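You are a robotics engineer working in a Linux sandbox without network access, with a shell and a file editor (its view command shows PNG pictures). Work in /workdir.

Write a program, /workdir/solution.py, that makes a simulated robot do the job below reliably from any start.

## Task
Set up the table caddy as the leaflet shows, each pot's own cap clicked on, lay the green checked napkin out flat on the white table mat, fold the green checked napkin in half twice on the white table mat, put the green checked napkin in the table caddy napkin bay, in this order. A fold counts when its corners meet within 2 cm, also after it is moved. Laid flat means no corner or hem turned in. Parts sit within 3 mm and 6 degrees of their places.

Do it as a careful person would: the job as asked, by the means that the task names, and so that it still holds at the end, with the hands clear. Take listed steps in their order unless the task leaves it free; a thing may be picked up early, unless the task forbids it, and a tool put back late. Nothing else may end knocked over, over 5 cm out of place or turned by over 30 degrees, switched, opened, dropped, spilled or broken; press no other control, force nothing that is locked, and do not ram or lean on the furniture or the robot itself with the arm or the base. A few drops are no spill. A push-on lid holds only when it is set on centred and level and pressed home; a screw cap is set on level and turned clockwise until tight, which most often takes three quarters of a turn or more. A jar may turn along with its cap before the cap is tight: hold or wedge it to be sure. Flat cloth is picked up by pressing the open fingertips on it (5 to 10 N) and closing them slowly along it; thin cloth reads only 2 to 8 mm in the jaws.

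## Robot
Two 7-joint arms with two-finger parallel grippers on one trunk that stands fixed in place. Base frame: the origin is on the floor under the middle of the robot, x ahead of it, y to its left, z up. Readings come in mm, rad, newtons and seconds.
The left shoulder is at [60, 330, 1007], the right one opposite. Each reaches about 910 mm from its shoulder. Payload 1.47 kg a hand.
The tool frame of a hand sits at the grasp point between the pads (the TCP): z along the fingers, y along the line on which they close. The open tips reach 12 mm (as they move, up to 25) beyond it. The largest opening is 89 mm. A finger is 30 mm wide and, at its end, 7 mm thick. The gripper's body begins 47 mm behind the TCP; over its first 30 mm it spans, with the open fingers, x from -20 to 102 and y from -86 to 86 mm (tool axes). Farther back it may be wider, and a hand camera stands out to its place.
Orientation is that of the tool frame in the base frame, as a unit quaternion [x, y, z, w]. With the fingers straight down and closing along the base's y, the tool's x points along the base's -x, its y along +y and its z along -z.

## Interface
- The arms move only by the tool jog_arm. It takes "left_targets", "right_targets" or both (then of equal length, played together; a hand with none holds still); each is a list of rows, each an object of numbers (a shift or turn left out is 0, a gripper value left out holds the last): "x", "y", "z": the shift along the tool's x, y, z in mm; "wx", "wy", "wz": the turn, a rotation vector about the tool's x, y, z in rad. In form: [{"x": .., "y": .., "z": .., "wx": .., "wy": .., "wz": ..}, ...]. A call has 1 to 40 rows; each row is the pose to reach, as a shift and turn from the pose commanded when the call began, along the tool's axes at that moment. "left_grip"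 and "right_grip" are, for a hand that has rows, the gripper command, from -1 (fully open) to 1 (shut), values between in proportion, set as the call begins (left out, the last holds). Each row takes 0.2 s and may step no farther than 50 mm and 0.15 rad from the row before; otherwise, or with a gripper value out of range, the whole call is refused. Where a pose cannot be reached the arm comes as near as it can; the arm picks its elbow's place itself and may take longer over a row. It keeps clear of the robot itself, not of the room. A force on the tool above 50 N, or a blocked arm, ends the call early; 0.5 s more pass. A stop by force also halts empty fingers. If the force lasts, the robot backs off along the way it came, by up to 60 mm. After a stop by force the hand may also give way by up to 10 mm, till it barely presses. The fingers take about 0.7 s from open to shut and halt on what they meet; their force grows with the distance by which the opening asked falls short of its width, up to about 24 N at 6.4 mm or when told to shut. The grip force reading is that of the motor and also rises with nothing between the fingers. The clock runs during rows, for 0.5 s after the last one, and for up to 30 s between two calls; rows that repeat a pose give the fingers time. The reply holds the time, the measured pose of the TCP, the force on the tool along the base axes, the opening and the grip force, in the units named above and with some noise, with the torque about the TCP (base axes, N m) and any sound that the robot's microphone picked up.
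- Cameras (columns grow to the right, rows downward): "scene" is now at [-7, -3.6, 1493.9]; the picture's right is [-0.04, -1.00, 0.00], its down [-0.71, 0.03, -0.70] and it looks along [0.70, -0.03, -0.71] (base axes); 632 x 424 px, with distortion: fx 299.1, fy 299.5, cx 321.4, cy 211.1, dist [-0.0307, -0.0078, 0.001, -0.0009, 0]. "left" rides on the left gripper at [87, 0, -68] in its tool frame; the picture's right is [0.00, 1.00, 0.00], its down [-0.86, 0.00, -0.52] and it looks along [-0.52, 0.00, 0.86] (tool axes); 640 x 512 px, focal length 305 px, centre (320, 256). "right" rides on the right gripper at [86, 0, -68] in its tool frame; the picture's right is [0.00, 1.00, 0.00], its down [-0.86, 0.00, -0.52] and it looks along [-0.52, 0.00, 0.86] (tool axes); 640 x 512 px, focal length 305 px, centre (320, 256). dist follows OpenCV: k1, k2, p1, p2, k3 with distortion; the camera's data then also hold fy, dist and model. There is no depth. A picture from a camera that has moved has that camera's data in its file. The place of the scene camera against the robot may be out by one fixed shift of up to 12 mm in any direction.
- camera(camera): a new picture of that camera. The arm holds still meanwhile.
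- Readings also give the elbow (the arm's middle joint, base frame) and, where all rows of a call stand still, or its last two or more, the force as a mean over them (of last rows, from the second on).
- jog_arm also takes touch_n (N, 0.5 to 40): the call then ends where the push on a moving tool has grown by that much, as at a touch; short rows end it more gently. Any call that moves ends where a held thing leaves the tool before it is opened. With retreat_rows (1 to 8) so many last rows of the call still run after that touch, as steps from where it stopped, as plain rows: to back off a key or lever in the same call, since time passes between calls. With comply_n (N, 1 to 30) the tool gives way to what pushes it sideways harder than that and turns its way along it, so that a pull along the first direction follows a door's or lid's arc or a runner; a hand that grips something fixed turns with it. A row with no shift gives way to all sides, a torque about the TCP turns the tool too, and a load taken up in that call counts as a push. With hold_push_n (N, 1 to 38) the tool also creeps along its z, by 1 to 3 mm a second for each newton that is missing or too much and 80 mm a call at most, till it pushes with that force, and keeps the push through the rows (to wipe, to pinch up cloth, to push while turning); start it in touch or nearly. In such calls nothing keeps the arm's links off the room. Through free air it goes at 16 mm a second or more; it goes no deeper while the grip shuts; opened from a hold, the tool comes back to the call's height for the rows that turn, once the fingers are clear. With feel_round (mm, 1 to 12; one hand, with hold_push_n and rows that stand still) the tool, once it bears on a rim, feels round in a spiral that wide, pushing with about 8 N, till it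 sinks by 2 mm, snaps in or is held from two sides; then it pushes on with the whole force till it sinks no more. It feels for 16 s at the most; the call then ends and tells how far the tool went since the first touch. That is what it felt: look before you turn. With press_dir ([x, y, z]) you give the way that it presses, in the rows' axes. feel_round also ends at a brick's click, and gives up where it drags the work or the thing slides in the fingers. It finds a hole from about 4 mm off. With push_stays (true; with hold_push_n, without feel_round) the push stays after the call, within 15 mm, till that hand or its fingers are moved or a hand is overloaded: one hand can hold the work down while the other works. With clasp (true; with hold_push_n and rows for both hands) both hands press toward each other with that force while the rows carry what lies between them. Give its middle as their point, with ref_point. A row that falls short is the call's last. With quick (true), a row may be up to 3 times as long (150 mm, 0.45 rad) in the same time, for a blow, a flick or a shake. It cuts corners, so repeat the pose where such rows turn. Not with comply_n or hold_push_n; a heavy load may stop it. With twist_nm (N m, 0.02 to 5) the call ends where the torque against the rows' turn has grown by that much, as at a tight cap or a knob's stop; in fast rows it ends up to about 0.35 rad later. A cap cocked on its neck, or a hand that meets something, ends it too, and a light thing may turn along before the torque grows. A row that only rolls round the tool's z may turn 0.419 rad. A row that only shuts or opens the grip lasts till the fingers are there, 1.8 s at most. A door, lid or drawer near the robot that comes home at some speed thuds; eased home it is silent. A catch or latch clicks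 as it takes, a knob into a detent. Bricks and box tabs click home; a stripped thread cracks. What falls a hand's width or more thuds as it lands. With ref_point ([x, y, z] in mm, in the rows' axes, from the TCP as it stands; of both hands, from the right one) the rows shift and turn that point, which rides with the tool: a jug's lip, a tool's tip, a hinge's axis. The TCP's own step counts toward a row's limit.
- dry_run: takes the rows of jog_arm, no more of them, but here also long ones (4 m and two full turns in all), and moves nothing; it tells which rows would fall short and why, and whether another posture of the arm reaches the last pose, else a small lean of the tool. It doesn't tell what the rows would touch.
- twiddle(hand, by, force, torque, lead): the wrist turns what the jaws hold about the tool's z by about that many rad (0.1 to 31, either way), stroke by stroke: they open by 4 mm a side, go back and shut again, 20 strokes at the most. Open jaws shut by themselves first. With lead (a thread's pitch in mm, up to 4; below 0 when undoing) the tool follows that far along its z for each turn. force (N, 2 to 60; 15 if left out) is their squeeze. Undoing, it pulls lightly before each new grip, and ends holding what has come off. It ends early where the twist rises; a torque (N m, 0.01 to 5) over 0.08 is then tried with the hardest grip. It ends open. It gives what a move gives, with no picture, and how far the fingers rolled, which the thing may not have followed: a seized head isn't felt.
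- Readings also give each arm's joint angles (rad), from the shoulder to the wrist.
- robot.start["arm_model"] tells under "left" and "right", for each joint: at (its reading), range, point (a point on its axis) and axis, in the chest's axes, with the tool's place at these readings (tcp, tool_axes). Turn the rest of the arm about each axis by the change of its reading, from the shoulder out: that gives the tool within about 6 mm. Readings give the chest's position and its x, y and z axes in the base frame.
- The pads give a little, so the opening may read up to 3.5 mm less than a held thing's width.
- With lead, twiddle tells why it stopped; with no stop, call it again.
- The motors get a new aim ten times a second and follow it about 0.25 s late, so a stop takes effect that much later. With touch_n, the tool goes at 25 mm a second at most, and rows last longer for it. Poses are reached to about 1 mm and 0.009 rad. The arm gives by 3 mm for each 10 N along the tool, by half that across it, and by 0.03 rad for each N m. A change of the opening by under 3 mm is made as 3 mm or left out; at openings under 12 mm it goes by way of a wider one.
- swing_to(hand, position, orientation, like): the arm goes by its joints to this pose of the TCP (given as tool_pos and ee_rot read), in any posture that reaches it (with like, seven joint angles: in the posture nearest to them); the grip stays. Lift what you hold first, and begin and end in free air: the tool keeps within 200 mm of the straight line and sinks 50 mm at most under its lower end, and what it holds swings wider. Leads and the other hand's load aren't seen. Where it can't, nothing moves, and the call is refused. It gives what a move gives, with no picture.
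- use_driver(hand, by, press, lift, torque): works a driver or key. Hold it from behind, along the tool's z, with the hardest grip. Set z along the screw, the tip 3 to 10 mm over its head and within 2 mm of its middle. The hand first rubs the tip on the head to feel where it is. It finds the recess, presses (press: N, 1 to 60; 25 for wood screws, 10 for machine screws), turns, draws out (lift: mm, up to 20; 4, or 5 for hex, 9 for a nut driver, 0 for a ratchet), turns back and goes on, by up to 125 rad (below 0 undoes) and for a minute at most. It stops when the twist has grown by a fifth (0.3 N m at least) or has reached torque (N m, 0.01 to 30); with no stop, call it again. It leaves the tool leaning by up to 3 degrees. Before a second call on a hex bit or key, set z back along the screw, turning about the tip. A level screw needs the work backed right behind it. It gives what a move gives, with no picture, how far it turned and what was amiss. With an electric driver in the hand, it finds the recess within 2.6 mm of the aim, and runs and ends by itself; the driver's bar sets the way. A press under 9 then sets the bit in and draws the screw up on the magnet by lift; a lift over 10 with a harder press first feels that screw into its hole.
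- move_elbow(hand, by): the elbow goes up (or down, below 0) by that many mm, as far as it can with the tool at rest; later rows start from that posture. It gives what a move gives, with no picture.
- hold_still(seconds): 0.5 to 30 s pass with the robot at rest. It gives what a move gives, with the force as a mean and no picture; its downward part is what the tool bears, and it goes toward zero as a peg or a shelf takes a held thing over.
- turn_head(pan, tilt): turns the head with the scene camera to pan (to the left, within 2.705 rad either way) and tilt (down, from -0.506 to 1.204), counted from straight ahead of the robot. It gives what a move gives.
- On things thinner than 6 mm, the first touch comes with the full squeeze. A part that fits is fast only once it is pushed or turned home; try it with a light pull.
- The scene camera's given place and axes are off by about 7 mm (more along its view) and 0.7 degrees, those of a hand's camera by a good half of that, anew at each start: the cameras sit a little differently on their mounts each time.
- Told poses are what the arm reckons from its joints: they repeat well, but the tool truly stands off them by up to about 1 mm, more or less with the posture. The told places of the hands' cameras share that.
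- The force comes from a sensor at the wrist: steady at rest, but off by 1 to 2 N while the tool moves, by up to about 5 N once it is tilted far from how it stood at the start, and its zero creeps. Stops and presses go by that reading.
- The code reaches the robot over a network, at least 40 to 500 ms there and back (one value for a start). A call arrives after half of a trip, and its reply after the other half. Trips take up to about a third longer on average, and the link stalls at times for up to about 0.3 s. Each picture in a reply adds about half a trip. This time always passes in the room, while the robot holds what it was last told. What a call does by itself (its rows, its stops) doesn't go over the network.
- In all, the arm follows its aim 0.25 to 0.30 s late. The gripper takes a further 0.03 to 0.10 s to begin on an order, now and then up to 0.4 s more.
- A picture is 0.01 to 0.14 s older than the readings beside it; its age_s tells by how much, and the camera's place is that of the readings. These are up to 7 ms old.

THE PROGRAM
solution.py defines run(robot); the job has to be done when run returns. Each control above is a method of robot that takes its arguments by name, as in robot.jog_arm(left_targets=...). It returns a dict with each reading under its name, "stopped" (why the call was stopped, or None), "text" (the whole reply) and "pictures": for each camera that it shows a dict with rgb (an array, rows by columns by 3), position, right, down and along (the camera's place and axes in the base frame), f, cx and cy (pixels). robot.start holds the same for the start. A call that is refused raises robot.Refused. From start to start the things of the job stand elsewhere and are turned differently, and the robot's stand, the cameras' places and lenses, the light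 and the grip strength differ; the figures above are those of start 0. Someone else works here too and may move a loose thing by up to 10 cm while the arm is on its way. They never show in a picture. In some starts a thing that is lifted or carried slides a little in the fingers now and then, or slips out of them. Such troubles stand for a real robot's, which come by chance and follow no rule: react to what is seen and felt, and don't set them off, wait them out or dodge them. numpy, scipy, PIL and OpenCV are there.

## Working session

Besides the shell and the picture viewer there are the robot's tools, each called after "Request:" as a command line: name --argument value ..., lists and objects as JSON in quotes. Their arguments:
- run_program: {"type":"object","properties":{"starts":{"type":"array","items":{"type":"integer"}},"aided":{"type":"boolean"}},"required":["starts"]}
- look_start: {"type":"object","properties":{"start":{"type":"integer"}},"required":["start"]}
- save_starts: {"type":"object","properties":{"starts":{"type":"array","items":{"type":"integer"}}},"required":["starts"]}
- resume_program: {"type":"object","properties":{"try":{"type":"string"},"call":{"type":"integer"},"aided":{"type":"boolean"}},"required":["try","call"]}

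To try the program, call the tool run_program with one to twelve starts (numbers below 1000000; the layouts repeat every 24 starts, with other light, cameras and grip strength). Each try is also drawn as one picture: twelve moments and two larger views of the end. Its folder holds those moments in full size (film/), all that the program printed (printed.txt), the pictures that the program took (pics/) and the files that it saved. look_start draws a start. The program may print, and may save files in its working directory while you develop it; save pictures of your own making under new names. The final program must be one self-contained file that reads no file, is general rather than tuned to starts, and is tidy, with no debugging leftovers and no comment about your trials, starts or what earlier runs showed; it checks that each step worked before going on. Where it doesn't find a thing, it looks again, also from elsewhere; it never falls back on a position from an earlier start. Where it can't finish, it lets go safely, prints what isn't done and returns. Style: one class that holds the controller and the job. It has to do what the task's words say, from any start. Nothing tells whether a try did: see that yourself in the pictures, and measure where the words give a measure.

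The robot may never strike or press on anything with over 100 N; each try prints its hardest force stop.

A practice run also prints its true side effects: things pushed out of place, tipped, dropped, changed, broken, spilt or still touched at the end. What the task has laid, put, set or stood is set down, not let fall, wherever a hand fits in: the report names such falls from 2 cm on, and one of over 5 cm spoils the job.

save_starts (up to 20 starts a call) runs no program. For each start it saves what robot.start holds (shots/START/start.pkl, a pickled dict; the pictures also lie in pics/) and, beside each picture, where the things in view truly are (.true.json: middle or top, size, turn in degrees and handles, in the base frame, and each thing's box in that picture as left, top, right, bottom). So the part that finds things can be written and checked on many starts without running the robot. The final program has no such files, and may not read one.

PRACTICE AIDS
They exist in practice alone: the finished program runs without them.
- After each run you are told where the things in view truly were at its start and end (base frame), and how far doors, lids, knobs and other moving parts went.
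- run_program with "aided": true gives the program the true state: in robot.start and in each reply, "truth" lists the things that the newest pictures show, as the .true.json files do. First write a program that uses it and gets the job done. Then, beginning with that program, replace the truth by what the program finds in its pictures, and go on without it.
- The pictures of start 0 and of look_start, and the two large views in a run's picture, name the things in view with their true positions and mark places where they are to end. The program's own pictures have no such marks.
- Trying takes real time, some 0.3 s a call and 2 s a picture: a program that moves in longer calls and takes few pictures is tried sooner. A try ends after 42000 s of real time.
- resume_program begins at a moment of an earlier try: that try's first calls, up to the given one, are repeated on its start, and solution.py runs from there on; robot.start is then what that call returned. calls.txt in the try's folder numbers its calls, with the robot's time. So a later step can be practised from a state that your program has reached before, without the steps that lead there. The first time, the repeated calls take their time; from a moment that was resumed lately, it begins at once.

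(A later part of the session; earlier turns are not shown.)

```bash
cd /workdir && cat src/e_cloth_sight.py src/z_job.py dev/hook.py dev/c6.py
```

```text
    # ------------------------------------------------------------------ finding the mat and the napkin

    def look_down(self, place):
        """A picture from over a place, or from as near to it as the right hand gets."""
        self.move({RIGHT: [self.view_from(np.r_[np.clip(place, (560, -250), (700, 130)), 1130], 45)]}, WIDE, span=618)
        return self.look()

    def find_mat(self):
        """Find the middle of the mat and, before it, the table's front edge."""
        for place in ((660, 80), (700, -40), (600, 130)):
            pic = self.look_down(place)
            plan, shown = self.plan_view(pic, pic['log'], TABLE)
            red, green, blue = np.moveaxis(plan, 2, 0)
            shown &= green < red + 0.1
            wood, bright = np.percentile((blue - red)[shown], 20), np.percentile(green[shown], 90)
            white = (blue - red > wood + 0.3) & (green > bright - 0.45)
            size = int(MAT / CELL) | 1
            fits = cv2.blur((white - 0.5) * shown, (size, size), borderType=cv2.BORDER_CONSTANT)
            mat = GRID.reshape(-1, 2)[fits.argmax()]
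            x, y = np.arange(-100, -12, 0.5) + mat[0] - MAT / 2, np.arange(-MAT / 2, MAT / 2, 4) + mat[1]
            points = np.stack(np.meshgrid(x, y, TABLE), -1)[:, :, 0]
            points = points[self.in_view(pic, points).all(1)]
            if fits.max() > 0.25 and len(points) > 10:
                steps = np.diff(gaussian_filter1d(self.sample(pic['log'], self.project(pic, points)), 2, axis=1), axis=1)
                self.mat, self.edge = mat, x[np.median(np.linalg.norm(steps, axis=2), axis=0).argmax()] + 0.25
                return
        raise RuntimeError('the mat was not found')

    def green_outline(self, pic):
        """The rim of the largest green patch, anticlockwise, and the share of it that is hidden; or None."""
        plan, shown = self.plan_view(pic, pic['log'][..., 1] - pic['log'][..., 0], TABLE + 3)
        cap = self.slot(COLOURS.index('green'), 'cap') + 7 * UP
        behind = pic['eye'] + (cap - pic['eye']) * (TABLE - pic['eye'][2]) / (cap[2] - pic['eye'][2])
        for spot in np.linspace(cap, behind, 4):
            plan[np.linalg.norm(GRID - spot[:2], axis=2) < 26] = 0
        shown &= GRID[..., 0] > self.edge - 30
        if np.sum(shown & (plan > 0.12)) < 500:
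            return None
        green = shown & (plan > np.percentile(plan[shown & (plan > 0.12)], 75) - 0.24)
        green = cv2.morphologyEx(green.astype(np.uint8), cv2.MORPH_OPEN, np.ones((3, 3)))
        green = cv2.morphologyEx(green, cv2.MORPH_CLOSE, cv2.getStructuringElement(cv2.MORPH_ELLIPSE, (13, 13)))
        rim = max(cv2.findContours(green, cv2.RETR_EXTERNAL, cv2.CHAIN_APPROX_NONE)[0], key=cv2.contourArea)
        if cv2.contourArea(rim) * CELL ** 2 < 0.06 * NAPKIN ** 2:
            return None
        rows, columns = rim[:, 0, 1], rim[:, 0, 0]
        return GRID[rows, columns], 1 - cv2.erode(shown.astype(np.uint8), np.ones((5, 5)))[rows, columns].mean()

    def see_napkin(self, place):
        """A picture of the whole napkin and its outline; looks from elsewhere if it isn't at the place."""
        others = [self.mat, self.mat + (0, 200), self.mat - (150, 0), self.bay()]
        best = None
        while True:
            pic = self.look_down(np.subtract(place, (20, 15)))
            found = self.green_outline(pic)
            if found and (best is None or found[1] < best[2]):
                first, best = best is None, (pic, *found)
                if first and found[1] > 0.2:
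                    place = found[0].mean(0)
                    continue
            if best:
                return best[:2]
            if not others:
                raise RuntimeError('the napkin was not found')
            place = others.pop(0)

    @staticmethod
    def inner_point(outline):
        """A point well inside an outline."""
        middles = (outline + np.roll(outline, len(outline) // 2, axis=0))[::4] / 2
        return max(middles, key=lambda point: cv2.pointPolygonTest(outline.astype(np.float32), tuple(point), True))

    @staticmethod
    def walk(outline, start, distance):
        """The point of an outline that far from its point near start, anticlockwise if above 0."""
        ahead = np.roll(outline, -np.argmin(np.linalg.norm(outline - start, axis=1)), axis=0)[::1 if distance > 0 else -1]
        return ahead[np.argmax(np.linalg.norm(ahead - start, axis=1) >= abs(distance))]

    def tips(self, outline):
        """The outline's tips as (place, direction they point in), the most promising first."""
        middle, found = outline.mean(0), []
        for tip in cv2.convexHull(outline.astype(np.float32))[:, 0].astype(float):
            out = tip - (self.walk(outline, tip, 45) + self.walk(outline, tip, -45)) / 2
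            found.append((np.linalg.norm(out) + 0.1 * gap(tip, middle) + 8 * unit(out)[0], tip, heading(out)))
        found.sort(key=lambda entry: -entry[0])
        return [(tip, way) for i, (_, tip, way) in enumerate(found) if all(gap(tip, other) > 40 for _, other, _ in found[:i])]

    @staticmethod
    def extremes(outline):
        """An outline's outermost points: near and far, each left and right."""
        return outline[(outline @ np.array([[-1, -1, 1, 1], [1, -1, 1, -1]])).argmax(0)].reshape(2, 2, 2)

    def has_stripe(self, pic, hem, outward):
        """Whether a pale stripe of the check runs along outside the green at these points."""
        offsets = np.arange(-42, 14.)
        points = hem[:, None] + offsets[:, None] * outward
        colours = np.median(self.sample(pic['log'], self.project(pic, np.dstack([points, np.full(points.shape[:2], TABLE + 2)]))), axis=0)
        stripe, band, beyond = colours[colours[offsets < -5, 0].argmax()], colours[offsets == 5][0], colours[-1]
        return np.abs(band - stripe).max() < min(0.17, np.abs(band - beyond).max())

    def corners(self, pic, outline):
        """A four-cornered outline's near and far corners, each left and right, and how far each is cut off."""
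        box = cv2.boxPoints(cv2.minAreaRect(outline.astype(np.float32))).astype(float)
        box = box[np.argsort([heading(corner - box.mean(0)) for corner in box])]
        lines = []
        for a, b in zip(box, np.roll(box, -1, axis=0)):
            length, along = gap(a, b), unit(b - a)
            outward = np.array([along[1], -along[0]])
            s, d = (outline - a) @ along, (outline - a) @ outward
            steps = np.arange(22, length - 21, 3.)
            depth = median_filter([d[np.abs(s - step) < 2.5].max() for step in steps], 7) + CELL / 2
            stripe = STRIPE * self.has_stripe(pic, a + steps[:, None] * along + depth[:, None] * outward, outward)
            for end in (steps < 80, steps > length - 80):
                slope, offset = np.polyfit(steps[end], depth[end], 1)
                normal = unit(outward - slope * along)
                lines.append((*normal, normal @ (a + offset * outward), stripe))
        pairs = np.roll(lines, 1, axis=0).reshape(4, 2, 4)
        green, whole = (np.linalg.solve(pairs[..., :2], pairs[..., 2:3] + k * pairs[..., 3:])[..., 0] for k in (0, 1))
        cut = np.linalg.norm(green[:, None] - outline, axis=2).min(1)
        return whole[[[3, 0], [2, 1]],], cut[[[3, 0], [2, 1]],]

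    def inspect(self, place, width, length, slack=40, cut=40):
        """Find the corners of the napkin, which has to lie there as such a rectangle. Returns the picture and outline."""
        pic, outline = self.see_napkin(place)
        short, long = sorted(cv2.minAreaRect(outline.astype(np.float32))[1])
        if short > 0.7 * HALF and cv2.contourArea(outline.astype(np.float32)) > 0.7 * short * long:
            self.napkin, cuts = self.corners(pic, outline)
            widths, lengths = (np.linalg.norm(np.diff(self.napkin, axis=axis), axis=2) for axis in (1, 0))
            if max(np.abs(widths - width).max(), np.abs(lengths - length).max()) < slack and cuts.max() < cut:
                return pic, outline
        raise RuntimeError('the napkin does not lie as it should')

    def check_fold(self, pic, outline, z, longest, cut):
        """Check by the folded napkin's whole rim, pale stripes included, that no layer stands out or is tucked in."""
        plan, shown = self.plan_view(pic, pic['log'][..., 1] - pic['log'][..., 0], z)
        green = cv2.fillPoly(np.zeros(plan.shape, np.uint8), [np.rint((outline - GRID[0, 0]) / CELL).astype(np.int32)[:, ::-1]], 1)
        beyond = cv2.distanceTransform(1 - green, cv2.DIST_L2, 3) * CELL
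        ground, stripe = np.median(plan[shown & (beyond > 14) & (beyond < 22)]), np.percentile(plan[green > 0], 12)
        whole = green | ((plan > (ground + stripe) / 2) & (beyond < 16))
        whole = cv2.morphologyEx(cv2.morphologyEx(whole, cv2.MORPH_CLOSE, np.ones((5, 5))), cv2.MORPH_OPEN, np.ones((3, 3)))
        rim = max(cv2.findContours(whole, cv2.RETR_EXTERNAL, cv2.CHAIN_APPROX_NONE)[0], key=cv2.contourArea)
        rim = rim[:, 0].astype(np.float32) * CELL
        box = cv2.minAreaRect(rim)
        cuts = np.linalg.norm(cv2.boxPoints(box)[:, None] - rim, axis=2).min(1)
        if abs(min(box[1]) - HALF - 3) > 11 or max(box[1]) > longest or cuts.max() > cut:
            raise RuntimeError("the folded napkin's corners do not meet")

    # ------------------------------------------------------------------ the job

    def let_go(self):
        """Set down what the hands hold and take them clear."""
        if self.carried and self.width(RIGHT) > 30:
            taken = self.carried[1]
            self.rise([RIGHT], 860)
            self.move({RIGHT: [pose(taken, 860, taken[3], taken[4:]), raised(taken, 18)]}, span=None)
            self.shift({RIGHT: -30 * UP}, 8, touch_n=4)
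        self.carried = None
        for hand, other in (HANDS, HANDS[::-1]):
            if self.holds_cloth(hand) and self.at(hand)[2] > TABLE + 70:
                self.withdraw(other)
                self.heap_on_mat(hand)
        self.shift({h: 0 * UP for h in HANDS}, grip=58)
        self.rise(HANDS, 880)
        self.park(LEFT)

    def attempt(self, step, tries, *args):
        """Do a step; if it goes wrong, let go and start it over from a new look."""
        for tried in range(tries):
            try:
                if tried:
                    self.let_go()
                return step(*args)
            except RuntimeError as trouble:
                print('Trouble:', trouble)
        raise RuntimeError('giving up')

    def set_up_caddy(self):
        self.park(LEFT)
        self.swing(RIGHT, self.view_from((660, -340, 1060), -70))
        self.attempt(self.survey, 2)
        if ('pot', 'white') in self.parts and ('pot', 'green') in self.parts:
            self.board_yaw = np.clip(heading(self.parts['pot', 'green'] - self.parts['pot', 'white']), -25, 25)
        for step in (self.put_pot, self.put_cap):
            for colour in COLOURS:
                self.attempt(step, 5, colour)
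        self.park(RIGHT)

    def do_napkin(self):
        """Spread, fold and put away the napkin; whatever goes wrong, it is spread anew."""
        self.done = 1
        for step in (self.lay_flat, self.fold_twice, self.put_in_bay):
            step()
            self.done += 1

    def run(self):
        try:
            self.set_up_caddy()
            self.attempt(self.do_napkin, 8)
        except RuntimeError:
            print('Not done:', ', '.join(STEPS[self.done:]))
            with suppress(RuntimeError):
                self.attempt(self.let_go, 2)
        else:
            print('Done.')


def run(robot):
    CaddyJob(robot).run()


# ---- development only
import pickle, sys, builtins, traceback
np.set_printoptions(precision=1, suppress=True, linewidth=200, legacy='1.25')
LOG = open('log.txt', 'w')
def log(*a): LOG.write(' '.join(map(str, a)) + '\n'); LOG.flush()
def print(*a): log('>>>', *a); builtins.print(*a)
def chain():
    f, out = sys._getframe(2), []
    while f:
        if f.f_code.co_name not in ('call', 'jog', 'attempt', 'run', 'look', '<module>') and isinstance(f.f_locals.get('self'), CaddyJob): out.append(f.f_code.co_name)
        f = f.f_back
    return out or ['main']
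class Dev(CaddyJob):
    n = 0; calls = 0; truth = {}; tag = None
    def call(self, name, **a):
        try: r = super().call(name, **a)
        except RuntimeError as e: log('   ! REFUSED', str(e)[:200]); raise
        self.calls += 1; S = self.state
        self.truth = {**self.truth, **{t['name']: t for t in r.get('truth') or []}}
        notes = [l[:110] for l in r['text'].split('\n') if l != 'taken' and 'as much as was asked' not in l and not l.startswith(('time', 'left_', 'right_', 'chest', 'head', 'left joints', 'right joints', 'stops so', 'hardest press', 'the force on the tool changed'))]
        if name != 'camera':
            hs = [h for h in HANDS if h + '_targets' in a or a.get('hand') == h]
            log(f"#{self.calls} t={S['time']:.0f} {'<'.join(chain()[:2])}", *[f"{h[0]}{self.at(h).round().astype(int).tolist()} w={self.width(h)} Fz={S[h+'_force'][2]} e={round(S[h+'_elbow'][1])}".replace(', ', ',') for h in hs], *['! ' + l for l in notes])
            if S['left_elbow'][1] > 385 and LEFT in hs: log('   ! ELBOW', S['left_elbow'], S['left_joint angles'])
        return r
    def look(self):
        pic = super().look(); self.n += 1; name = self.tag or chain()[0]; self.tag = None
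        pickle.dump({'pic': self.state['pictures'][RIGHT], 'truth': self.state.get('truth'), 'mount': self.mount, 'read': {k: v for k, v in self.state.items() if k not in ('pictures', 'truth', 'text', 'arm_model')}}, open(f'p{self.n:02d}_{name}.pkl', 'wb'))
        t = [t for t in self.state.get('truth') or [] if 'napkin' in t['name'] and 'own_corners' in t]
        log(f'   look p{self.n:02d}_{name} after #{self.calls}')
        if t and self.mat is not None: log('   napkin', name, t[0]['own_corners'], t[0]['lies_open'], t[0]['top_z'])
        return pic
    def confirm(self, pic, kind, colour, foot, reach=7., rise=0.):
        r = super().confirm(pic, kind, colour, foot, reach, rise)
        if chain()[0] not in ('calibrate', 'track_caddy', 'find_parts'): log('   confirm', kind, colour, np.array(foot), '->', r, round(float(self.fit(pic, kind, foot, reach, rise)[1]), 2))
        return r
    def calibrate(self, pics): super().calibrate(pics); log('   mount', self.mount)
    def find_parts(self, pics): super().find_parts(pics); log('   caddy', self.caddy, {k[1][0] + k[0]: v[:2] for k, v in self.parts.items()})
    def wanted_turn(self, *a):
        r = super().wanted_turn(*a)
        if a: log('   turn', round(r, 1))
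        return r
    def inspect(self, place, width, length, slack=40, cut=40):
        who = chain()[0]; x = place[0] - self.edge
        self.tag = {'pull_onto_mat': 'laid', 'lay_flat': 'flat', 'take_near_corners': 'relay', 'put_in_bay': 'end', 'lift_folded': 'edge'}.get(who) or ('fold1' if width > length else 'fold2' if width == length else 'turned' if x > 170 else 'edge2')
        try: return super().inspect(place, width, length, slack, cut)
        finally: log('   CORNERS', None if self.napkin is None else self.napkin.round().astype(int).tolist())
    def pull_onto_mat(self): self.tag = 'laid'; super().pull_onto_mat()
    def trail(self, twist):
        self.tag = 'kite'; o, t = super().trail(twist); log('   KITE', round(gap(t, self.at(LEFT)))); return o, t
    def take_second_corner(self): self.tag = 'mid'; super().take_second_corner()
    def stretch(self, most): r = super().stretch(most); log('   STRETCH', most, round(r)); return r
    def shot(self, name, camera='scene'):
        r = self.robot.camera(camera=camera); self.n += 1
        pickle.dump({'pic': r['pictures'][camera], 'truth': r.get('truth')}, open(f'p{self.n:02d}_{name}.pkl', 'wb'))
        t = [t for t in r.get('truth') or [] if 'own_corners' in t]
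        if t: log('   napkin', name, t[0]['own_corners'], t[0]['lies_open'], t[0]['top_z'])
def run(robot):
    job = Dev(robot)
    try: main(job)
    except Exception: log(traceback.format_exc()); builtins.print('CRASH', traceback.format_exc()[-60:])
def main(job): job.run()
# napkin alone: side views of the crease scoop, two settle cycles, then the bay
def main(job):
    k = which(job.robot) % 12; G = globals()
    G['TAB_FALL'] = 36. if k >= 8 else 29.; gentle = k % 2
    log('   VAR', k, TAB_FALL, gentle)
    job.park(LEFT); job.swing(RIGHT, job.view_from((660, -340, 1060), -70)); job.survey(); job.park(RIGHT)
    if type(job.robot).__name__ == 'Mock': job.stretch = lambda most: (Dev.stretch(job, most), 300)[1]
    def check_fold(*a):
        try: Dev.check_fold(job, *a)
        except RuntimeError: log('   (would reject)')
    job.check_fold = check_fold
    job.attempt(job.lay_flat, 2); job.fold_twice()
    if gentle: G['SCOOP_OPENING'] = 68; G['LOWER_TIP'] = [(-40, 30), (-38, -26), (-15, -24), (-5, -15), (-4, -2)]
    side = [True]
    def scoop(places):
        (y, splay, yaw), = places.values()
        tips = np.array(LOWER_TIP) + (job.edge, TABLE) + SCOOP_OPENING / 2 * toward(SCOOP_TILT) + (4 - splay / 4) * toward(SCOOP_TILT - 90)
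        path = [job.slanted(RIGHT, (x, y, z), SCOOP_TILT, splay, yaw) for x, z in tips]
        job.swing(RIGHT, raised(path[0], 70), SCOOP_POSTURE[RIGHT] + [0.6 - np.radians(yaw)])
        job.move({RIGHT: path[:1]}, SCOOP_OPENING, span=None)
        job.move({LEFT: [pose((600, 300), 880, 90), pose((520, y + 175), 792, 90, (0, -33))]}, WIDE, span=None)
        job.shot('s0', LEFT)
        if side[0]:
            for i, part in enumerate((path[1:2], path[2:4], path[4:])):
                job.move({RIGHT: part}, step=12, span=None); job.shot(f's{i + 1}', LEFT)
        else: job.move({RIGHT: path[1:]}, step=12, span=None); job.shot('s3', LEFT)
        job.shot('r3', RIGHT)
        job.grip(RIGHT, 0); log('   CLAMP', job.width(RIGHT)); job.shot('s4', LEFT); job.shot('r4', RIGHT)
        job.move({LEFT: [pose((600, 300), 880, 90), pose(PARK[LEFT], 900, 0)]}, span=None)
        side[0] = False
        job.check_cloth([RIGHT])
    job.scoop = scoop
    lift = job.lift_folded
    job.lift_folded = lambda: (lift(), job.shot('hang'))
    for _ in range(2):
        job.settle_fold()
        job.check_fold(*job.inspect((job.edge + 130, job.lane() - 35), HALF, HALF), TABLE + 5, HALF + 7, 15)
    job.put_in_bay(); log('   DONE')
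```

```bash
cd /workdir && cat src/c_sight.py src/d_caddy.py
```

```text
    # ------------------------------------------------------------------ sight

    def look(self):
        """A picture from the right hand's camera, with the log of its colours and the hand's state."""
        told = self.call('camera', camera=RIGHT)['pictures'][RIGHT]
        return self.remounted({
            'told': np.array([told[k] for k in ('position', 'right', 'down', 'along')], float),
            'lens': np.array([[told['f'], 0, told['cx']], [0, told.get('fy', told['f']), told['cy']], [0, 0, 1]]),
            'dist': np.array(told.get('dist', np.zeros(5)), float),
            'log': np.log(cv2.GaussianBlur(told['rgb'].astype(np.float32), (0, 0), 0.7) + 12),
            'hand': self.frame(RIGHT), 'opening': self.width(RIGHT)}, self.mount)

    @staticmethod
    def remounted(pic, mount):
        """The picture with its camera's place corrected by a shift and a turn (as a shift at 300 mm)."""
        axes = pic['told'][1:]
        return {**pic, 'eye': pic['told'][0] + mount[:3] @ axes,
                'axes': Rotation.from_rotvec(mount[3:] / 300).as_matrix() @ axes}

    @staticmethod
    def view_from(eye, yaw, lean=31):
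        """The pose that puts the camera at a place; with the full lean it looks straight down."""
        q = pose(eye, eye[2], yaw, lean * toward(yaw))
        return moved(q, -attitude(q).apply(CAMERA))

    @staticmethod
    def project(pic, points):
        seen = (points - pic['eye']) @ pic['axes'].T
        x, y = (np.clip(seen[..., i] / np.maximum(seen[..., 2], 1), -2, 2) for i in (0, 1))
        k1, k2, p1, p2, k3 = pic['dist']
        r = x * x + y * y
        bent = np.stack([x * k + 2 * p1 * x * y + p2 * (r + 2 * x * x), y * k + p1 * (r + 2 * y * y) + 2 * p2 * x * y], -1)
        return bent * pic['lens'].diagonal()[:2] + pic['lens'][:2, 2]

    @staticmethod
    def rays(pic, pixels):
        flat = cv2.undistortPoints(np.asarray(pixels, float)[:, None], pic['lens'], pic['dist'])[:, 0]
        return flat @ pic['axes'][:2] + pic['axes'][2]

    @staticmethod
    def sample(image, pixels):
        pixels = np.asarray(pixels, np.float32)
        values = cv2.remap(image, pixels.reshape(-1, pixels.shape[-2], 2), None, cv2.INTER_LINEAR,
                           borderMode=cv2.BORDER_REPLICATE)
        return values.reshape(pixels.shape[:-1] + image.shape[2:])

    def in_view(self, pic, points):
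        """Which points lie in the picture and are not behind the hand's own fingers."""
        pixels = self.project(pic, points)
        rows, columns = pic['log'].shape[:2]
        clear = (pixels > 2).all(-1) & (pixels < [columns - 3, 0.91 * rows]).all(-1)
        tcp, turn = pic['hand']
        eye, way = (pic['eye'] - tcp) @ turn.as_matrix(), (points - pic['eye']) @ turn.as_matrix()
        for face in (17, 6, -6, -17):
            _, across, along = np.moveaxis(eye + way * (face - eye[0]) / np.minimum(way[..., :1], -1e-3), -1, 0)
            beside = np.abs(across) - pic['opening'] / 2
            clear &= ~((along < TIP) & (beside > -1.5) & (beside < 12 + 0.8 * (TIP - along)))
        return clear

    def plan_view(self, pic, image, z):
        """The image laid on the table grid at a height, and which of the grid the picture shows."""
        points = np.dstack([GRID, np.full(GRID.shape[:2], z)])
        return self.sample(image, self.project(pic, points)), self.in_view(pic, points)

    @staticmethod
    def tint(pic, colour):
        """How much each pixel has a part's colour, from 0 to 1."""
        red, green, blue = np.moveaxis(pic['log'], 2, 0)
        if colour == 'white':
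            share = np.minimum((blue - np.median(blue) - 0.35) / 0.2, (blue - red + 0.5) / 0.15)
        else:
            share = (red - green - 0.45) / 0.15 if colour == 'red' else (green - red - 0.02) / 0.12
        return np.clip(share, 0, 1).astype(np.float32)

    @staticmethod
    def ring_mean(plan, inner, outer):
        size = int(outer / CELL) + 1
        radius = np.hypot(*np.mgrid[-size:size + 1, -size:size + 1]) * CELL
        kernel = ((radius >= inner) & (radius <= outer)).astype(np.float32)
        return cv2.filter2D(plan.astype(np.float32), -1, kernel / kernel.sum())

    def top_map(self, pics, kind, colour, foot):
        """For each place, how well such a thing's top fits there in all pictures that show the place."""
        z, maps = foot + SHAPES[kind][-1][0][1], []
        for pic in pics:
            if kind == 'well':
                plan, shown = self.plan_view(pic, pic['log'][..., 1], z)
                fits = np.minimum(2 * (self.ring_mean(plan, 20, 25) - self.ring_mean(plan, 10, 17)), 1)
            else:
                plan, shown = self.plan_view(pic, self.tint(pic, colour), z)
                filled = cv2.morphologyEx(plan, cv2.MORPH_CLOSE, np.ones((13, 13)))
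                fits = self.ring_mean(filled, 0, 14) - 0.7 * self.ring_mean(plan, 19, 24)
            maps.append(np.where(self.ring_mean(shown, 0, 18) > 0.8, fits, 9))
        views = np.sum(np.array(maps) < 9, axis=0)
        weight = np.select([views == 0, views < min(2, len(pics))], [0, 0.3 if kind == 'pot' else 0.8], 1)
        return (np.maximum(np.min(maps, axis=0), 0) * weight).astype(np.float32)

    def outline(self, pic, kind, foot, turn):
        """Pixels along a round thing's visible edges, and their outward normals."""
        pixels, normals = np.zeros((0, 2)), np.zeros((0, 2))
        for piece in SHAPES[kind]:
            rings = foot + turn.apply(np.vstack([radius * CIRCLE + z * UP for radius, z in piece]))
            hull = cv2.convexHull(self.project(pic, rings).astype(np.float32))[:, 0]
            sides = np.roll(hull, -1, axis=0) - hull
            ends = np.r_[0, np.cumsum(np.linalg.norm(sides, axis=1))]
            walked = np.arange(0, ends[-1], 2.5)
            side = np.searchsorted(ends, walked, 'right') - 1
            along = sides[side] / np.diff(ends)[side, None]
            edge, outward = hull[side] + along * (walked - ends[side])[:, None], along[:, ::-1] * [1, -1]
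            bare = (pixels @ outward.T - (edge * outward).sum(1) > -1).any(1)
            pixels, normals = np.vstack([pixels[bare], edge]), np.vstack([normals[bare], outward])
        return pixels, normals

    def fit(self, pic, kind, foot, reach, rise=0., turn=Rotation.identity()):
        """Move a thing's outline onto the picture's edges. Returns its foot and the edges' support."""
        guess = foot = np.array(foot, float)
        for scale in (1, 0.4, 0.12):
            if not self.in_view(pic, foot + turn.apply(SHAPES[kind][-1][0][1] * UP + 12 * CIRCLE)).any():
                return foot, 0.
            pixels, normals = self.outline(pic, kind, foot, turn)
            sight = foot + turn.apply(0.7 * SHAPES[kind][0][-1][1] * UP) - pic['eye']
            depth = sight @ pic['axes'][2]
            points = pic['eye'] + self.rays(pic, pixels) * depth
            shown = self.in_view(pic, points)
            if shown.mean() < 0.5:
                return foot, 0.
            pixels, normals, points = pixels[shown], normals[shown], points[shown]
            slopes = np.array([((self.project(pic, points + axis) - pixels) * normals).sum(1) for axis in np.eye(3)])
            steps = np.linspace(-scale, scale, 15)
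            shifts = np.stack(np.meshgrid(steps * reach, steps * reach, steps * rise if rise else 0), -1).reshape(-1, 3)
            shifts[:, :2] += shifts[:, 2:] * sight[:2] / sight[2]
            offsets = shifts @ slopes
            line = np.arange(offsets.min() - 1, offsets.max() + 1, 0.25)
            half = max(0.7, reach * scale * pic['lens'][0, 0] / depth / 7)
            outer, inner = (self.sample(pic['log'], pixels[:, None] + (line + d)[:, None] * normals[:, None])
                            for d in (half, -half))
            contrast = np.linalg.norm(outer - inner, axis=2)
            edges = contrast / (contrast + 0.3)
            support = edges[np.arange(len(pixels)), np.rint((offsets - line[0]) * 4).astype(int)].mean(1)
            best = np.argmax(support - 0.005 * np.linalg.norm(foot + shifts - guess, axis=1))
            foot = foot + shifts[best]
        return foot, support[best]

    def match(self, pic, kind, colour, foot, reach, rise=0.):
        """The foot of such a thing near a place, and by how much the picture bears it out."""
        foot, support = self.fit(pic, kind, foot, reach, rise)
        top = foot + SHAPES[kind][-1][0][1] * UP

        def ring(image, radius):
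            return self.sample(image, self.project(pic, top + radius * CIRCLE)).mean()

        if kind == 'well':
            likely = ring(pic['log'][..., 1], 22) - ring(pic['log'][..., 1], 15) > 0.2
        else:
            likely = ring(self.tint(pic, colour), 13.3) > 0.3
        return foot, max(support - 0.27, 0) if likely else 0

    def confirm(self, pic, kind, colour, foot, reach=7., rise=0.):
        """The thing's exact foot if the picture shows it near there, else None."""
        foot, merit = self.match(pic, kind, colour, foot, reach, rise)
        return foot if merit else None

    def hole_heading(self, pic, colour, foot):
        """The direction from a cap's middle to its hole, or to one of its ring of holes."""
        count, distance = CAP_HOLES[colour]
        ring = np.c_[toward(np.arange(360.)).T, np.zeros(360)]
        points = foot + 14 * UP + (distance + np.linspace(-1, 1, 5))[:, None, None] * ring
        shade = self.sample(pic['log'].mean(2), self.project(pic, points)).mean(0).reshape(count, -1).mean(0)
        return float(np.argmin(gaussian_filter1d(shade, 6, mode='wrap') - gaussian_filter1d(shade, 25, mode='wrap')))

    # ------------------------------------------------------------------ finding the caddy and its parts

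    def slot(self, index, kind=None):
        """The foot of what tops a well, or of such a thing once it is there."""
        middle, inward = self.caddy
        z = {'well': RIM, 'sunk pot': FLOOR, 'cap': CAP_SEAT}[kind or self.slots[index]]
        return np.r_[middle + (1 - index) * WELL_PITCH * toward(inward + 90), z]

    def bay(self):
        """The middle of the napkin bay."""
        return self.caddy[0] + WELLS_TO_BAY * toward(self.caddy[1])

    def find_caddy(self, pics, least=2):
        """Search for the row of wells, with what stands in them. Returns whether so many tops were found."""
        feet = {'well': RIM, 'sunk pot': FLOOR, 'cap': CAP_SEAT}
        maps = [self.top_map(pics, kind, colour, feet[kind]) for kind, colour in zip(self.slots, COLOURS)]
        best = (0.3, None)
        for inward in range(-60, 61, 2):
            dx, dy = toward(inward + 90) * WELL_PITCH / CELL
            row = np.prod([cv2.warpAffine(m, np.array([[1, 0, k * dy], [0, 1, k * dx]]), m.shape[::-1])
                           for m, k in zip(maps, (-1, 0, 1))], axis=0) ** (1 / 3)
            if row.max() > best[0]:
                best = (row.max(), (GRID.reshape(-1, 2)[row.argmax()], inward))
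        if best[1] is None:
            return False
        before, self.caddy = self.caddy, best[1]
        if any(self.track_caddy(pic, least) for pic in pics):
            return True
        self.caddy = before
        return False

    def track_caddy(self, pic, least):
        """Correct the caddy's place if the picture shows at least so many wells' tops near it."""
        found = {i: self.confirm(pic, self.slots[i], COLOURS[i], self.slot(i)) for i in range(3)}
        found = {i: foot[:2] for i, foot in found.items() if foot is not None}
        if len(found) < least:
            return False
        inward = heading(found[min(found)] - found[max(found)]) - 90 if len(found) > 1 else self.caddy[1]
        self.caddy = (np.mean([xy - (1 - i) * WELL_PITCH * toward(inward + 90) for i, xy in found.items()], axis=0), inward)
        return True

    def find_parts(self, pics):
        """Search for the pots and caps that are still loose."""
        self.parts = {}
        for index, colour in enumerate(COLOURS):
            pot = self.slot(index)
            for kind in {'well': ('pot', 'cap'), 'sunk pot': ('cap',), 'cap': ()}[self.slots[index]]:
                tops = self.top_map(pics, kind, colour, BOARD)
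                tops[np.linalg.norm(GRID - pot[:2], axis=2) < 35] = 0
                best = 0
                for _ in range(5):
                    likeness, foot = tops.max(), np.r_[GRID.reshape(-1, 2)[tops.argmax()], BOARD]
                    tops[np.linalg.norm(GRID - foot[:2], axis=2) < 25] = 0
                    found = [self.match(pic, kind, colour, foot, 10) for pic in pics if likeness > 0.25]
                    merit = likeness * sum(merit for _, merit in found)
                    if merit > best:
                        best, self.parts[kind, colour] = merit, np.median([f for f, m in found if m], axis=0)
                pot = self.parts.get((kind, colour), pot)

    def calibrate(self, pics):
        """Work out how the camera sits on the hand from how the wells and parts agree between pictures."""
        things = [('well', None, self.slot(i)) for i in range(3)] + [(*key, foot) for key, foot in self.parts.items()]
        feet = np.array([foot for _, _, foot in things])
        tops = np.array([SHAPES[kind][0][-1][1] * UP for kind, _, _ in things])
        for reach in (10, 4):
            sightings = []
            for pic in (self.remounted(p, self.mount) for p in pics):
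                found = {i: self.confirm(pic, kind, colour, feet[i], reach) for i, (kind, colour, _) in enumerate(things)
                         if self.in_view(pic, feet[i] + tops[i] + 20 * CIRCLE).all()}
                sightings += [(pic, i, self.project(pic, foot + tops[i])) for i, foot in found.items() if foot is not None]

            def misfit(v):
                points = np.c_[v[6:].reshape(-1, 2), feet[:, 2]] + tops
                return np.concatenate([v[:6] / 15] + [self.project(self.remounted(pic, v[:6]), points[i]) - pixel
                                                      for pic, i, pixel in sightings])

            solution = least_squares(misfit, np.r_[self.mount, feet[:, :2].ravel()], loss='soft_l1', f_scale=0.5).x
            self.mount, feet[:, :2] = solution[:6], solution[6:].reshape(-1, 2)

    def survey(self, need=None):
        """Look at the caddy and the loose parts from three sides, and from elsewhere while one is missing."""
        self.rise([RIGHT], 880)
        for aside in ((0, 0), (0, -90), (10, 130), (-50, 290)):
            pics = []
            for eye, yaw, lean in (((660, -340, 1060), -70, 31), ((720, -460, 1040), 0, 22), ((690, -270, 1060), 90, 22)):
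                self.move({RIGHT: [self.view_from(moved(np.array(eye, float), aside), yaw, lean)]},
                          None if self.carried else WIDE, span=None)
                pics.append(self.look())
            if not self.find_caddy(pics) and (need is None or self.caddy is None):
                continue
            self.find_parts(pics)
            if not self.mount.any():
                self.calibrate(pics)
                pics = [self.remounted(pic, self.mount) for pic in pics]
                self.find_caddy(pics)
                self.find_parts(pics)
            if need is None or need in self.parts:
                return
        raise RuntimeError('the %s was not found' % (' '.join(need[::-1]) if need else 'caddy'))

    # ------------------------------------------------------------------ pots and caps

    def grip_pose(self, point, goal, turn):
        """The least tilted pose that grips a round part at a point and, turned, also reaches its goal."""
        for tilt in range(0, 36, 2):
            for swerve in (0, -15, 15, -30, -45, -60):
                yaw = self.board_yaw + swerve
                ends = [pose(p, p[2], a, tilt * toward(a)) for p, a in ((point, yaw), (goal, yaw + turn))]
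                if all(self.posture(RIGHT, raised(q, dz))[0] < 618 for q in ends for dz in (0, 90)):
                    return ends[0]
        raise RuntimeError('a part is out of reach')

    def wanted_turn(self, pic=None, colour=None, foot=None, usual=None):
        """How far a part is to be turned: from the board's way to the caddy's, a cap with its holes in line."""
        usual = self.caddy[1] + 90 - self.board_yaw if usual is None else usual
        if pic is None:
            return usual
        holes = self.caddy[1] - 90 - self.hole_heading(pic, colour, foot)
        return usual + wrap(holes - usual, 360 / CAP_HOLES[colour][0])

    def held_foot(self):
        tcp, turn = self.frame(RIGHT)
        return tcp + turn.apply(self.carried[0])

    def carrying_pose(self, foot, turn=0.):
        """The pose that brings the held part's foot to a place, turned about the vertical."""
        q = self.at(RIGHT)
        q = pose(foot, foot[2], q[3] + turn, np.linalg.norm(q[4:]) * toward(heading(q[4:]) + turn))
        return moved(q, attitude(q).apply(TIP * UP - self.carried[0]))

    def check_held(self):
        if not 30 < self.width(RIGHT) < 40:
            raise RuntimeError('the part is not in the fingers')

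    def pick_part(self, kind, colour):
        """Grip a loose pot or cap. Returns how far it is to be turned."""
        if (kind, colour) not in self.parts:
            self.survey((kind, colour))
        foot = self.parts.pop((kind, colour))
        hold = (27 if kind == 'pot' else 2) * UP
        goal = self.slot(COLOURS.index(colour), 'sunk pot' if kind == 'pot' else 'cap') + hold
        turn = self.wanted_turn()
        q = self.grip_pose(foot + hold, goal, turn)
        hover = pose(q, foot[2] + (100 if kind == 'pot' else 75), q[3], q[4:])
        self.rise([RIGHT], 850)
        self.move({RIGHT: [pose(q, max(hover[2], 850), q[3], q[4:]), hover]}, 58, span=None)
        pic = self.look()
        foot = self.confirm(pic, kind, colour, foot, 8, 12)
        if foot is None:
            raise RuntimeError(f'the {colour} {kind} is not where it was seen')
        level = min((TABLE, BOARD, RIM), key=lambda z: abs(z - foot[2]))
        if abs(level - foot[2]) < 5:
            foot = pic['eye'] + (foot - pic['eye']) * (level - pic['eye'][2]) / (foot[2] - pic['eye'][2])
            foot = self.fit(pic, kind, foot, 3)[0]
        if kind == 'cap':
            turn = self.wanted_turn(pic, colour, foot)
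        q = self.grip_pose(foot + hold, goal, turn)
        q = raised(q, 0 if kind == 'pot' else 13 * np.sin(np.radians(np.linalg.norm(q[4:]))))
        self.move({RIGHT: [raised(q, 45 if kind == 'pot' else 24)]}, step=30, span=None)
        if kind == 'pot':
            blocked = self.shift({RIGHT: q[:3] - self.at(RIGHT)[:3]}, 8, touch_n=5)
        else:
            self.shift({RIGHT: q[:3] - self.at(RIGHT)[:3] - (8 if foot[2] < RIM + 5 else 0) * UP}, 12, touch_n=3)
            blocked = self.at(RIGHT)[2] > q[2] + 5
            if foot[2] < RIM + 5:
                self.shift({RIGHT: 3.5 * UP})
        if blocked:
            raise RuntimeError(f'the fingers met something above the {colour} {kind}')
        self.grip(RIGHT, 0)
        self.check_held()
        tcp, tool = self.frame(RIGHT)
        self.carried = (tool.inv().apply(foot - tcp) * [1, 0, 1], q)
        return turn

    def carry(self, foot, turn, low):
        """Take the held part to a place, at the low height where no pot stands in the way."""
        start = self.held_foot()
        way = np.linspace(start[:2], foot[:2], 30)
        pots = [xy for (kind, _), xy in self.parts.items() if kind == 'pot']
        pots += [self.slot(i) for i in range(3) if self.slots[i] != 'well']
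        z = 826 if any(gap(p, pot) < 50 for p in way for pot in pots) else low
        self.move({RIGHT: [self.carrying_pose(np.r_[start[:2], max(z, start[2])]),
                           self.carrying_pose(np.r_[foot[:2], z], turn)]}, step=35, span=None)
        self.check_held()

    def seat_part(self, kind, colour, turn):
        """Put the held pot in its well, or the held cap on its pot, and let go."""
        index = COLOURS.index(colour)
        rim, seat, push = (RIM, FLOOR, 6) if kind == 'pot' else (FLOOR + 60, CAP_SEAT + 1, 13)
        yaw = self.at(RIGHT)[3] + turn - self.caddy[1]
        for _ in range(4):
            aim = yaw + self.caddy[1]
            self.carry(self.slot(index)[:2] - 34 * toward(aim), aim - self.at(RIGHT)[3], rim + 20)
            pic = self.look()
            target = self.confirm(pic, self.slots[index], colour, self.slot(index), 9)
            if target is None:
                self.survey()
                self.move({RIGHT: [pose(self.slot(index), 900, aim, np.linalg.norm(self.carried[1][4:]) * toward(aim))]}, span=None)
                continue
            self.track_caddy(pic, 1)
            foot, support = self.fit(pic, kind, self.held_foot(), 6, 9)
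            if support > 0.25:
                tcp, tool = self.frame(RIGHT)
                self.carried = (tool.inv().apply(foot - tcp), self.carried[1])
            turn = self.wanted_turn(pic, colour, foot, 0.) if kind == 'cap' else 0.
            self.move({RIGHT: [self.carrying_pose(np.r_[target[:2], z], turn) for z in (foot[2], rim + 4)]}, step=25, span=None)
            self.shift({RIGHT: np.r_[target[:2], seat - 4] - self.held_foot()}, 9, touch_n=push)
            if self.held_foot()[2] > seat + 4:
                self.shift({RIGHT: 0 * UP}, 2, hold_push_n=max(push, 10), press_dir=self.press_down(RIGHT), feel_round=4)
            self.check_held()
            if self.held_foot()[2] < seat + 4:
                self.grip(RIGHT, 52)
                self.carried = None
                return
        raise RuntimeError(f'the {colour} {kind} did not go into its place')

    def put_pot(self, colour):
        index = COLOURS.index(colour)
        self.seat_part('pot', colour, self.pick_part('pot', colour))
        self.rise([RIGHT], 850)
        if self.confirm(self.look(), 'sunk pot', colour, self.slot(index, 'sunk pot'), 6) is None:
            raise RuntimeError(f'the {colour} pot is not standing in its well')
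        self.slots[index] = 'sunk pot'

    def put_cap(self, colour):
        """Set a cap on its pot, turn its holes in line and press it till it clicks."""
        index = COLOURS.index(colour)
        turn = self.pick_part('cap', colour)
        self.heard_snap = False
        self.seat_part('cap', colour, turn)
        q = self.at(RIGHT)
        for tries_left in (2, 1, 0):
            self.rise([RIGHT], 860)
            pic = self.look()
            foot = self.confirm(pic, 'cap', colour, self.slot(index, 'cap') + UP, 6)
            if foot is None:
                raise RuntimeError(f'the {colour} cap is not sitting on its pot')
            turn = self.wanted_turn(pic, colour, foot, 0.)
            if abs(turn) < 3.5 or not tries_left:
                break
            self.move({RIGHT: [pose(foot, q[2] + dz, q[3], q[4:]) for dz in (30, 0)]}, step=25, span=None)
            self.grip(RIGHT, 0)
            q = pose(foot, q[2], q[3] + turn, np.linalg.norm(q[4:]) * toward(heading(q[4:]) + turn))
            self.move({RIGHT: [q]}, span=None)
            self.grip(RIGHT, 52)
        self.move({RIGHT: [pose(foot, foot[2] + dz, q[3]) for dz in (45, 19)]}, 0, step=25, span=625, wait=2)
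        for force in (30, 40, 40):
            self.shift({RIGHT: -24 * UP}, 14, touch_n=force)
            pressed = self.at(RIGHT)[2] < CAP_SEAT + 18
            if self.heard_snap:
                break
        self.rise([RIGHT], 860)
        if not (self.heard_snap and pressed):
            self.parts['cap', colour] = foot
            raise RuntimeError(f'the {colour} cap did not click on')
        self.slots[index] = 'cap'
```

```bash
cd /workdir; ls dev tools runs; cat dev/k3.py; nproc
```

```text
dev:
base.py
c1.py
c2.py
c3.py
c4.py
c5.py
c6.py
core.py
e1.py
e10.py
e11.py
e2.py
e3.py
e4.py
e5.py
e6.py
e7.py
e8.py
e9.py
fit.py
hook.py
k1.py
k2.py
k3.py
p1.py
vis.py
which.py

runs:
004_start0
005_start0
006_start0
006_start1
007_start0
007_start1
007_start2
007_start3
007_start4
007_start5
008_start0
008_start1
008_start2
008_start3
008_start4
008_start5
009_start0
009_start1
009_start10
009_start11
009_start2
009_start3
009_start4
009_start5
009_start8
009_start9
010_start0
010_start1
010_start10
010_start11
010_start2
010_start3
010_start4
010_start5
010_start6
010_start7
010_start8
010_start9
011_start0
011_start1
011_start10
011_start11
011_start2
011_start3
011_start4
011_start5
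011_start6
011_start7
011_start8
011_start9
012_start0
012_start1
012_start10
012_start11
012_start2
012_start3
012_start4
012_start5
012_start6
012_start7
012_start8
012_start9
013_start7
014_start11
015_start0
015_start1
015_start16
015_start2
015_start3
015_start4
015_start7
015_start9
016_start16
016_start19
016_start4
016_start7
017_start16
017_start4
017_start7
018_start0
018_start1
018_start10
018_start11
018_start2
018_start3
018_start4
018_start5
018_start6
018_start7
018_start8
018_start9
019_start0
019_start1
019_start2
019_start3
019_start4
019_start5
019_start6
019_start7
020_start0
020_start1
020_start2
020_start3
020_start4
020_start5
020_start6
020_start7
021_start0
021_start1
021_start2
022_start24
022_start25
022_start26
022_start27
022_start28
022_start29
022_start30
022_start31
022_start32
022_start33
022_start34
022_start35
023_start24
023_start25
023_start26
023_start27
023_start28
023_start29
023_start30
023_start31
023_start32
023_start33
024_start0
024_start1
024_start10
024_start11
024_start2
024_start3
024_start4
024_start5
024_start6
024_start7
024_start8
024_start9
025_start12
025_start13
025_start14
025_start15
025_start16
025_start17
025_start18
025_start19
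025_start20
025_start21
025_start22
025_start23
026_start0
026_start1
026_start10
026_start11
026_start2
026_start3
026_start4
026_start5
026_start6
026_start7
026_start8
026_start9
027_start16
027_start19
027_start7
028_start12
028_start13
028_start14
028_start15
028_start16
028_start17
028_start18
028_start19
028_start20
028_start21
028_start22
028_start23
029_start48
029_start49
029_start50
029_start51
029_start52
029_start53
029_start54
029_start55
029_start56
029_start57
029_start58
029_start59

tools:
build.sh
caddymoves.py
corners.py
ears.py
folds.py
geo.py
ik.py
kites.py
logs.sh
mock.py
multi.py
offline.py
picks.py
shapes.py
sheet.py
stage.py
starts.py
story.py
# cloth-free walk through the flipped transfer
def main(job):
    k = which(job.robot); G = globals(); G['BAY_SPLAY'] = (16, 24)[k % 2]
    job.park(LEFT); job.swing(RIGHT, job.view_from((660, -340, 1060), -70)); job.survey(); job.park(RIGHT); job.find_mat()
    y = job.lane() - 35
    job.napkin = np.array([[[655, y + 83], [655, y - 83]], [[821, y + 83], [821, y - 83]]], float)
    job.check_cloth = lambda h: None
    job.slide = lambda *a: None
    def inspect(place, *a):
        job.look_down(np.subtract(place, (20, 15)))
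        if place[1] < -50: raise RuntimeError('end')
    job.inspect = inspect
    try: job.put_in_bay()
    except RuntimeError as e: log('   END', e)
    job.heap_on_mat(RIGHT)
2
```

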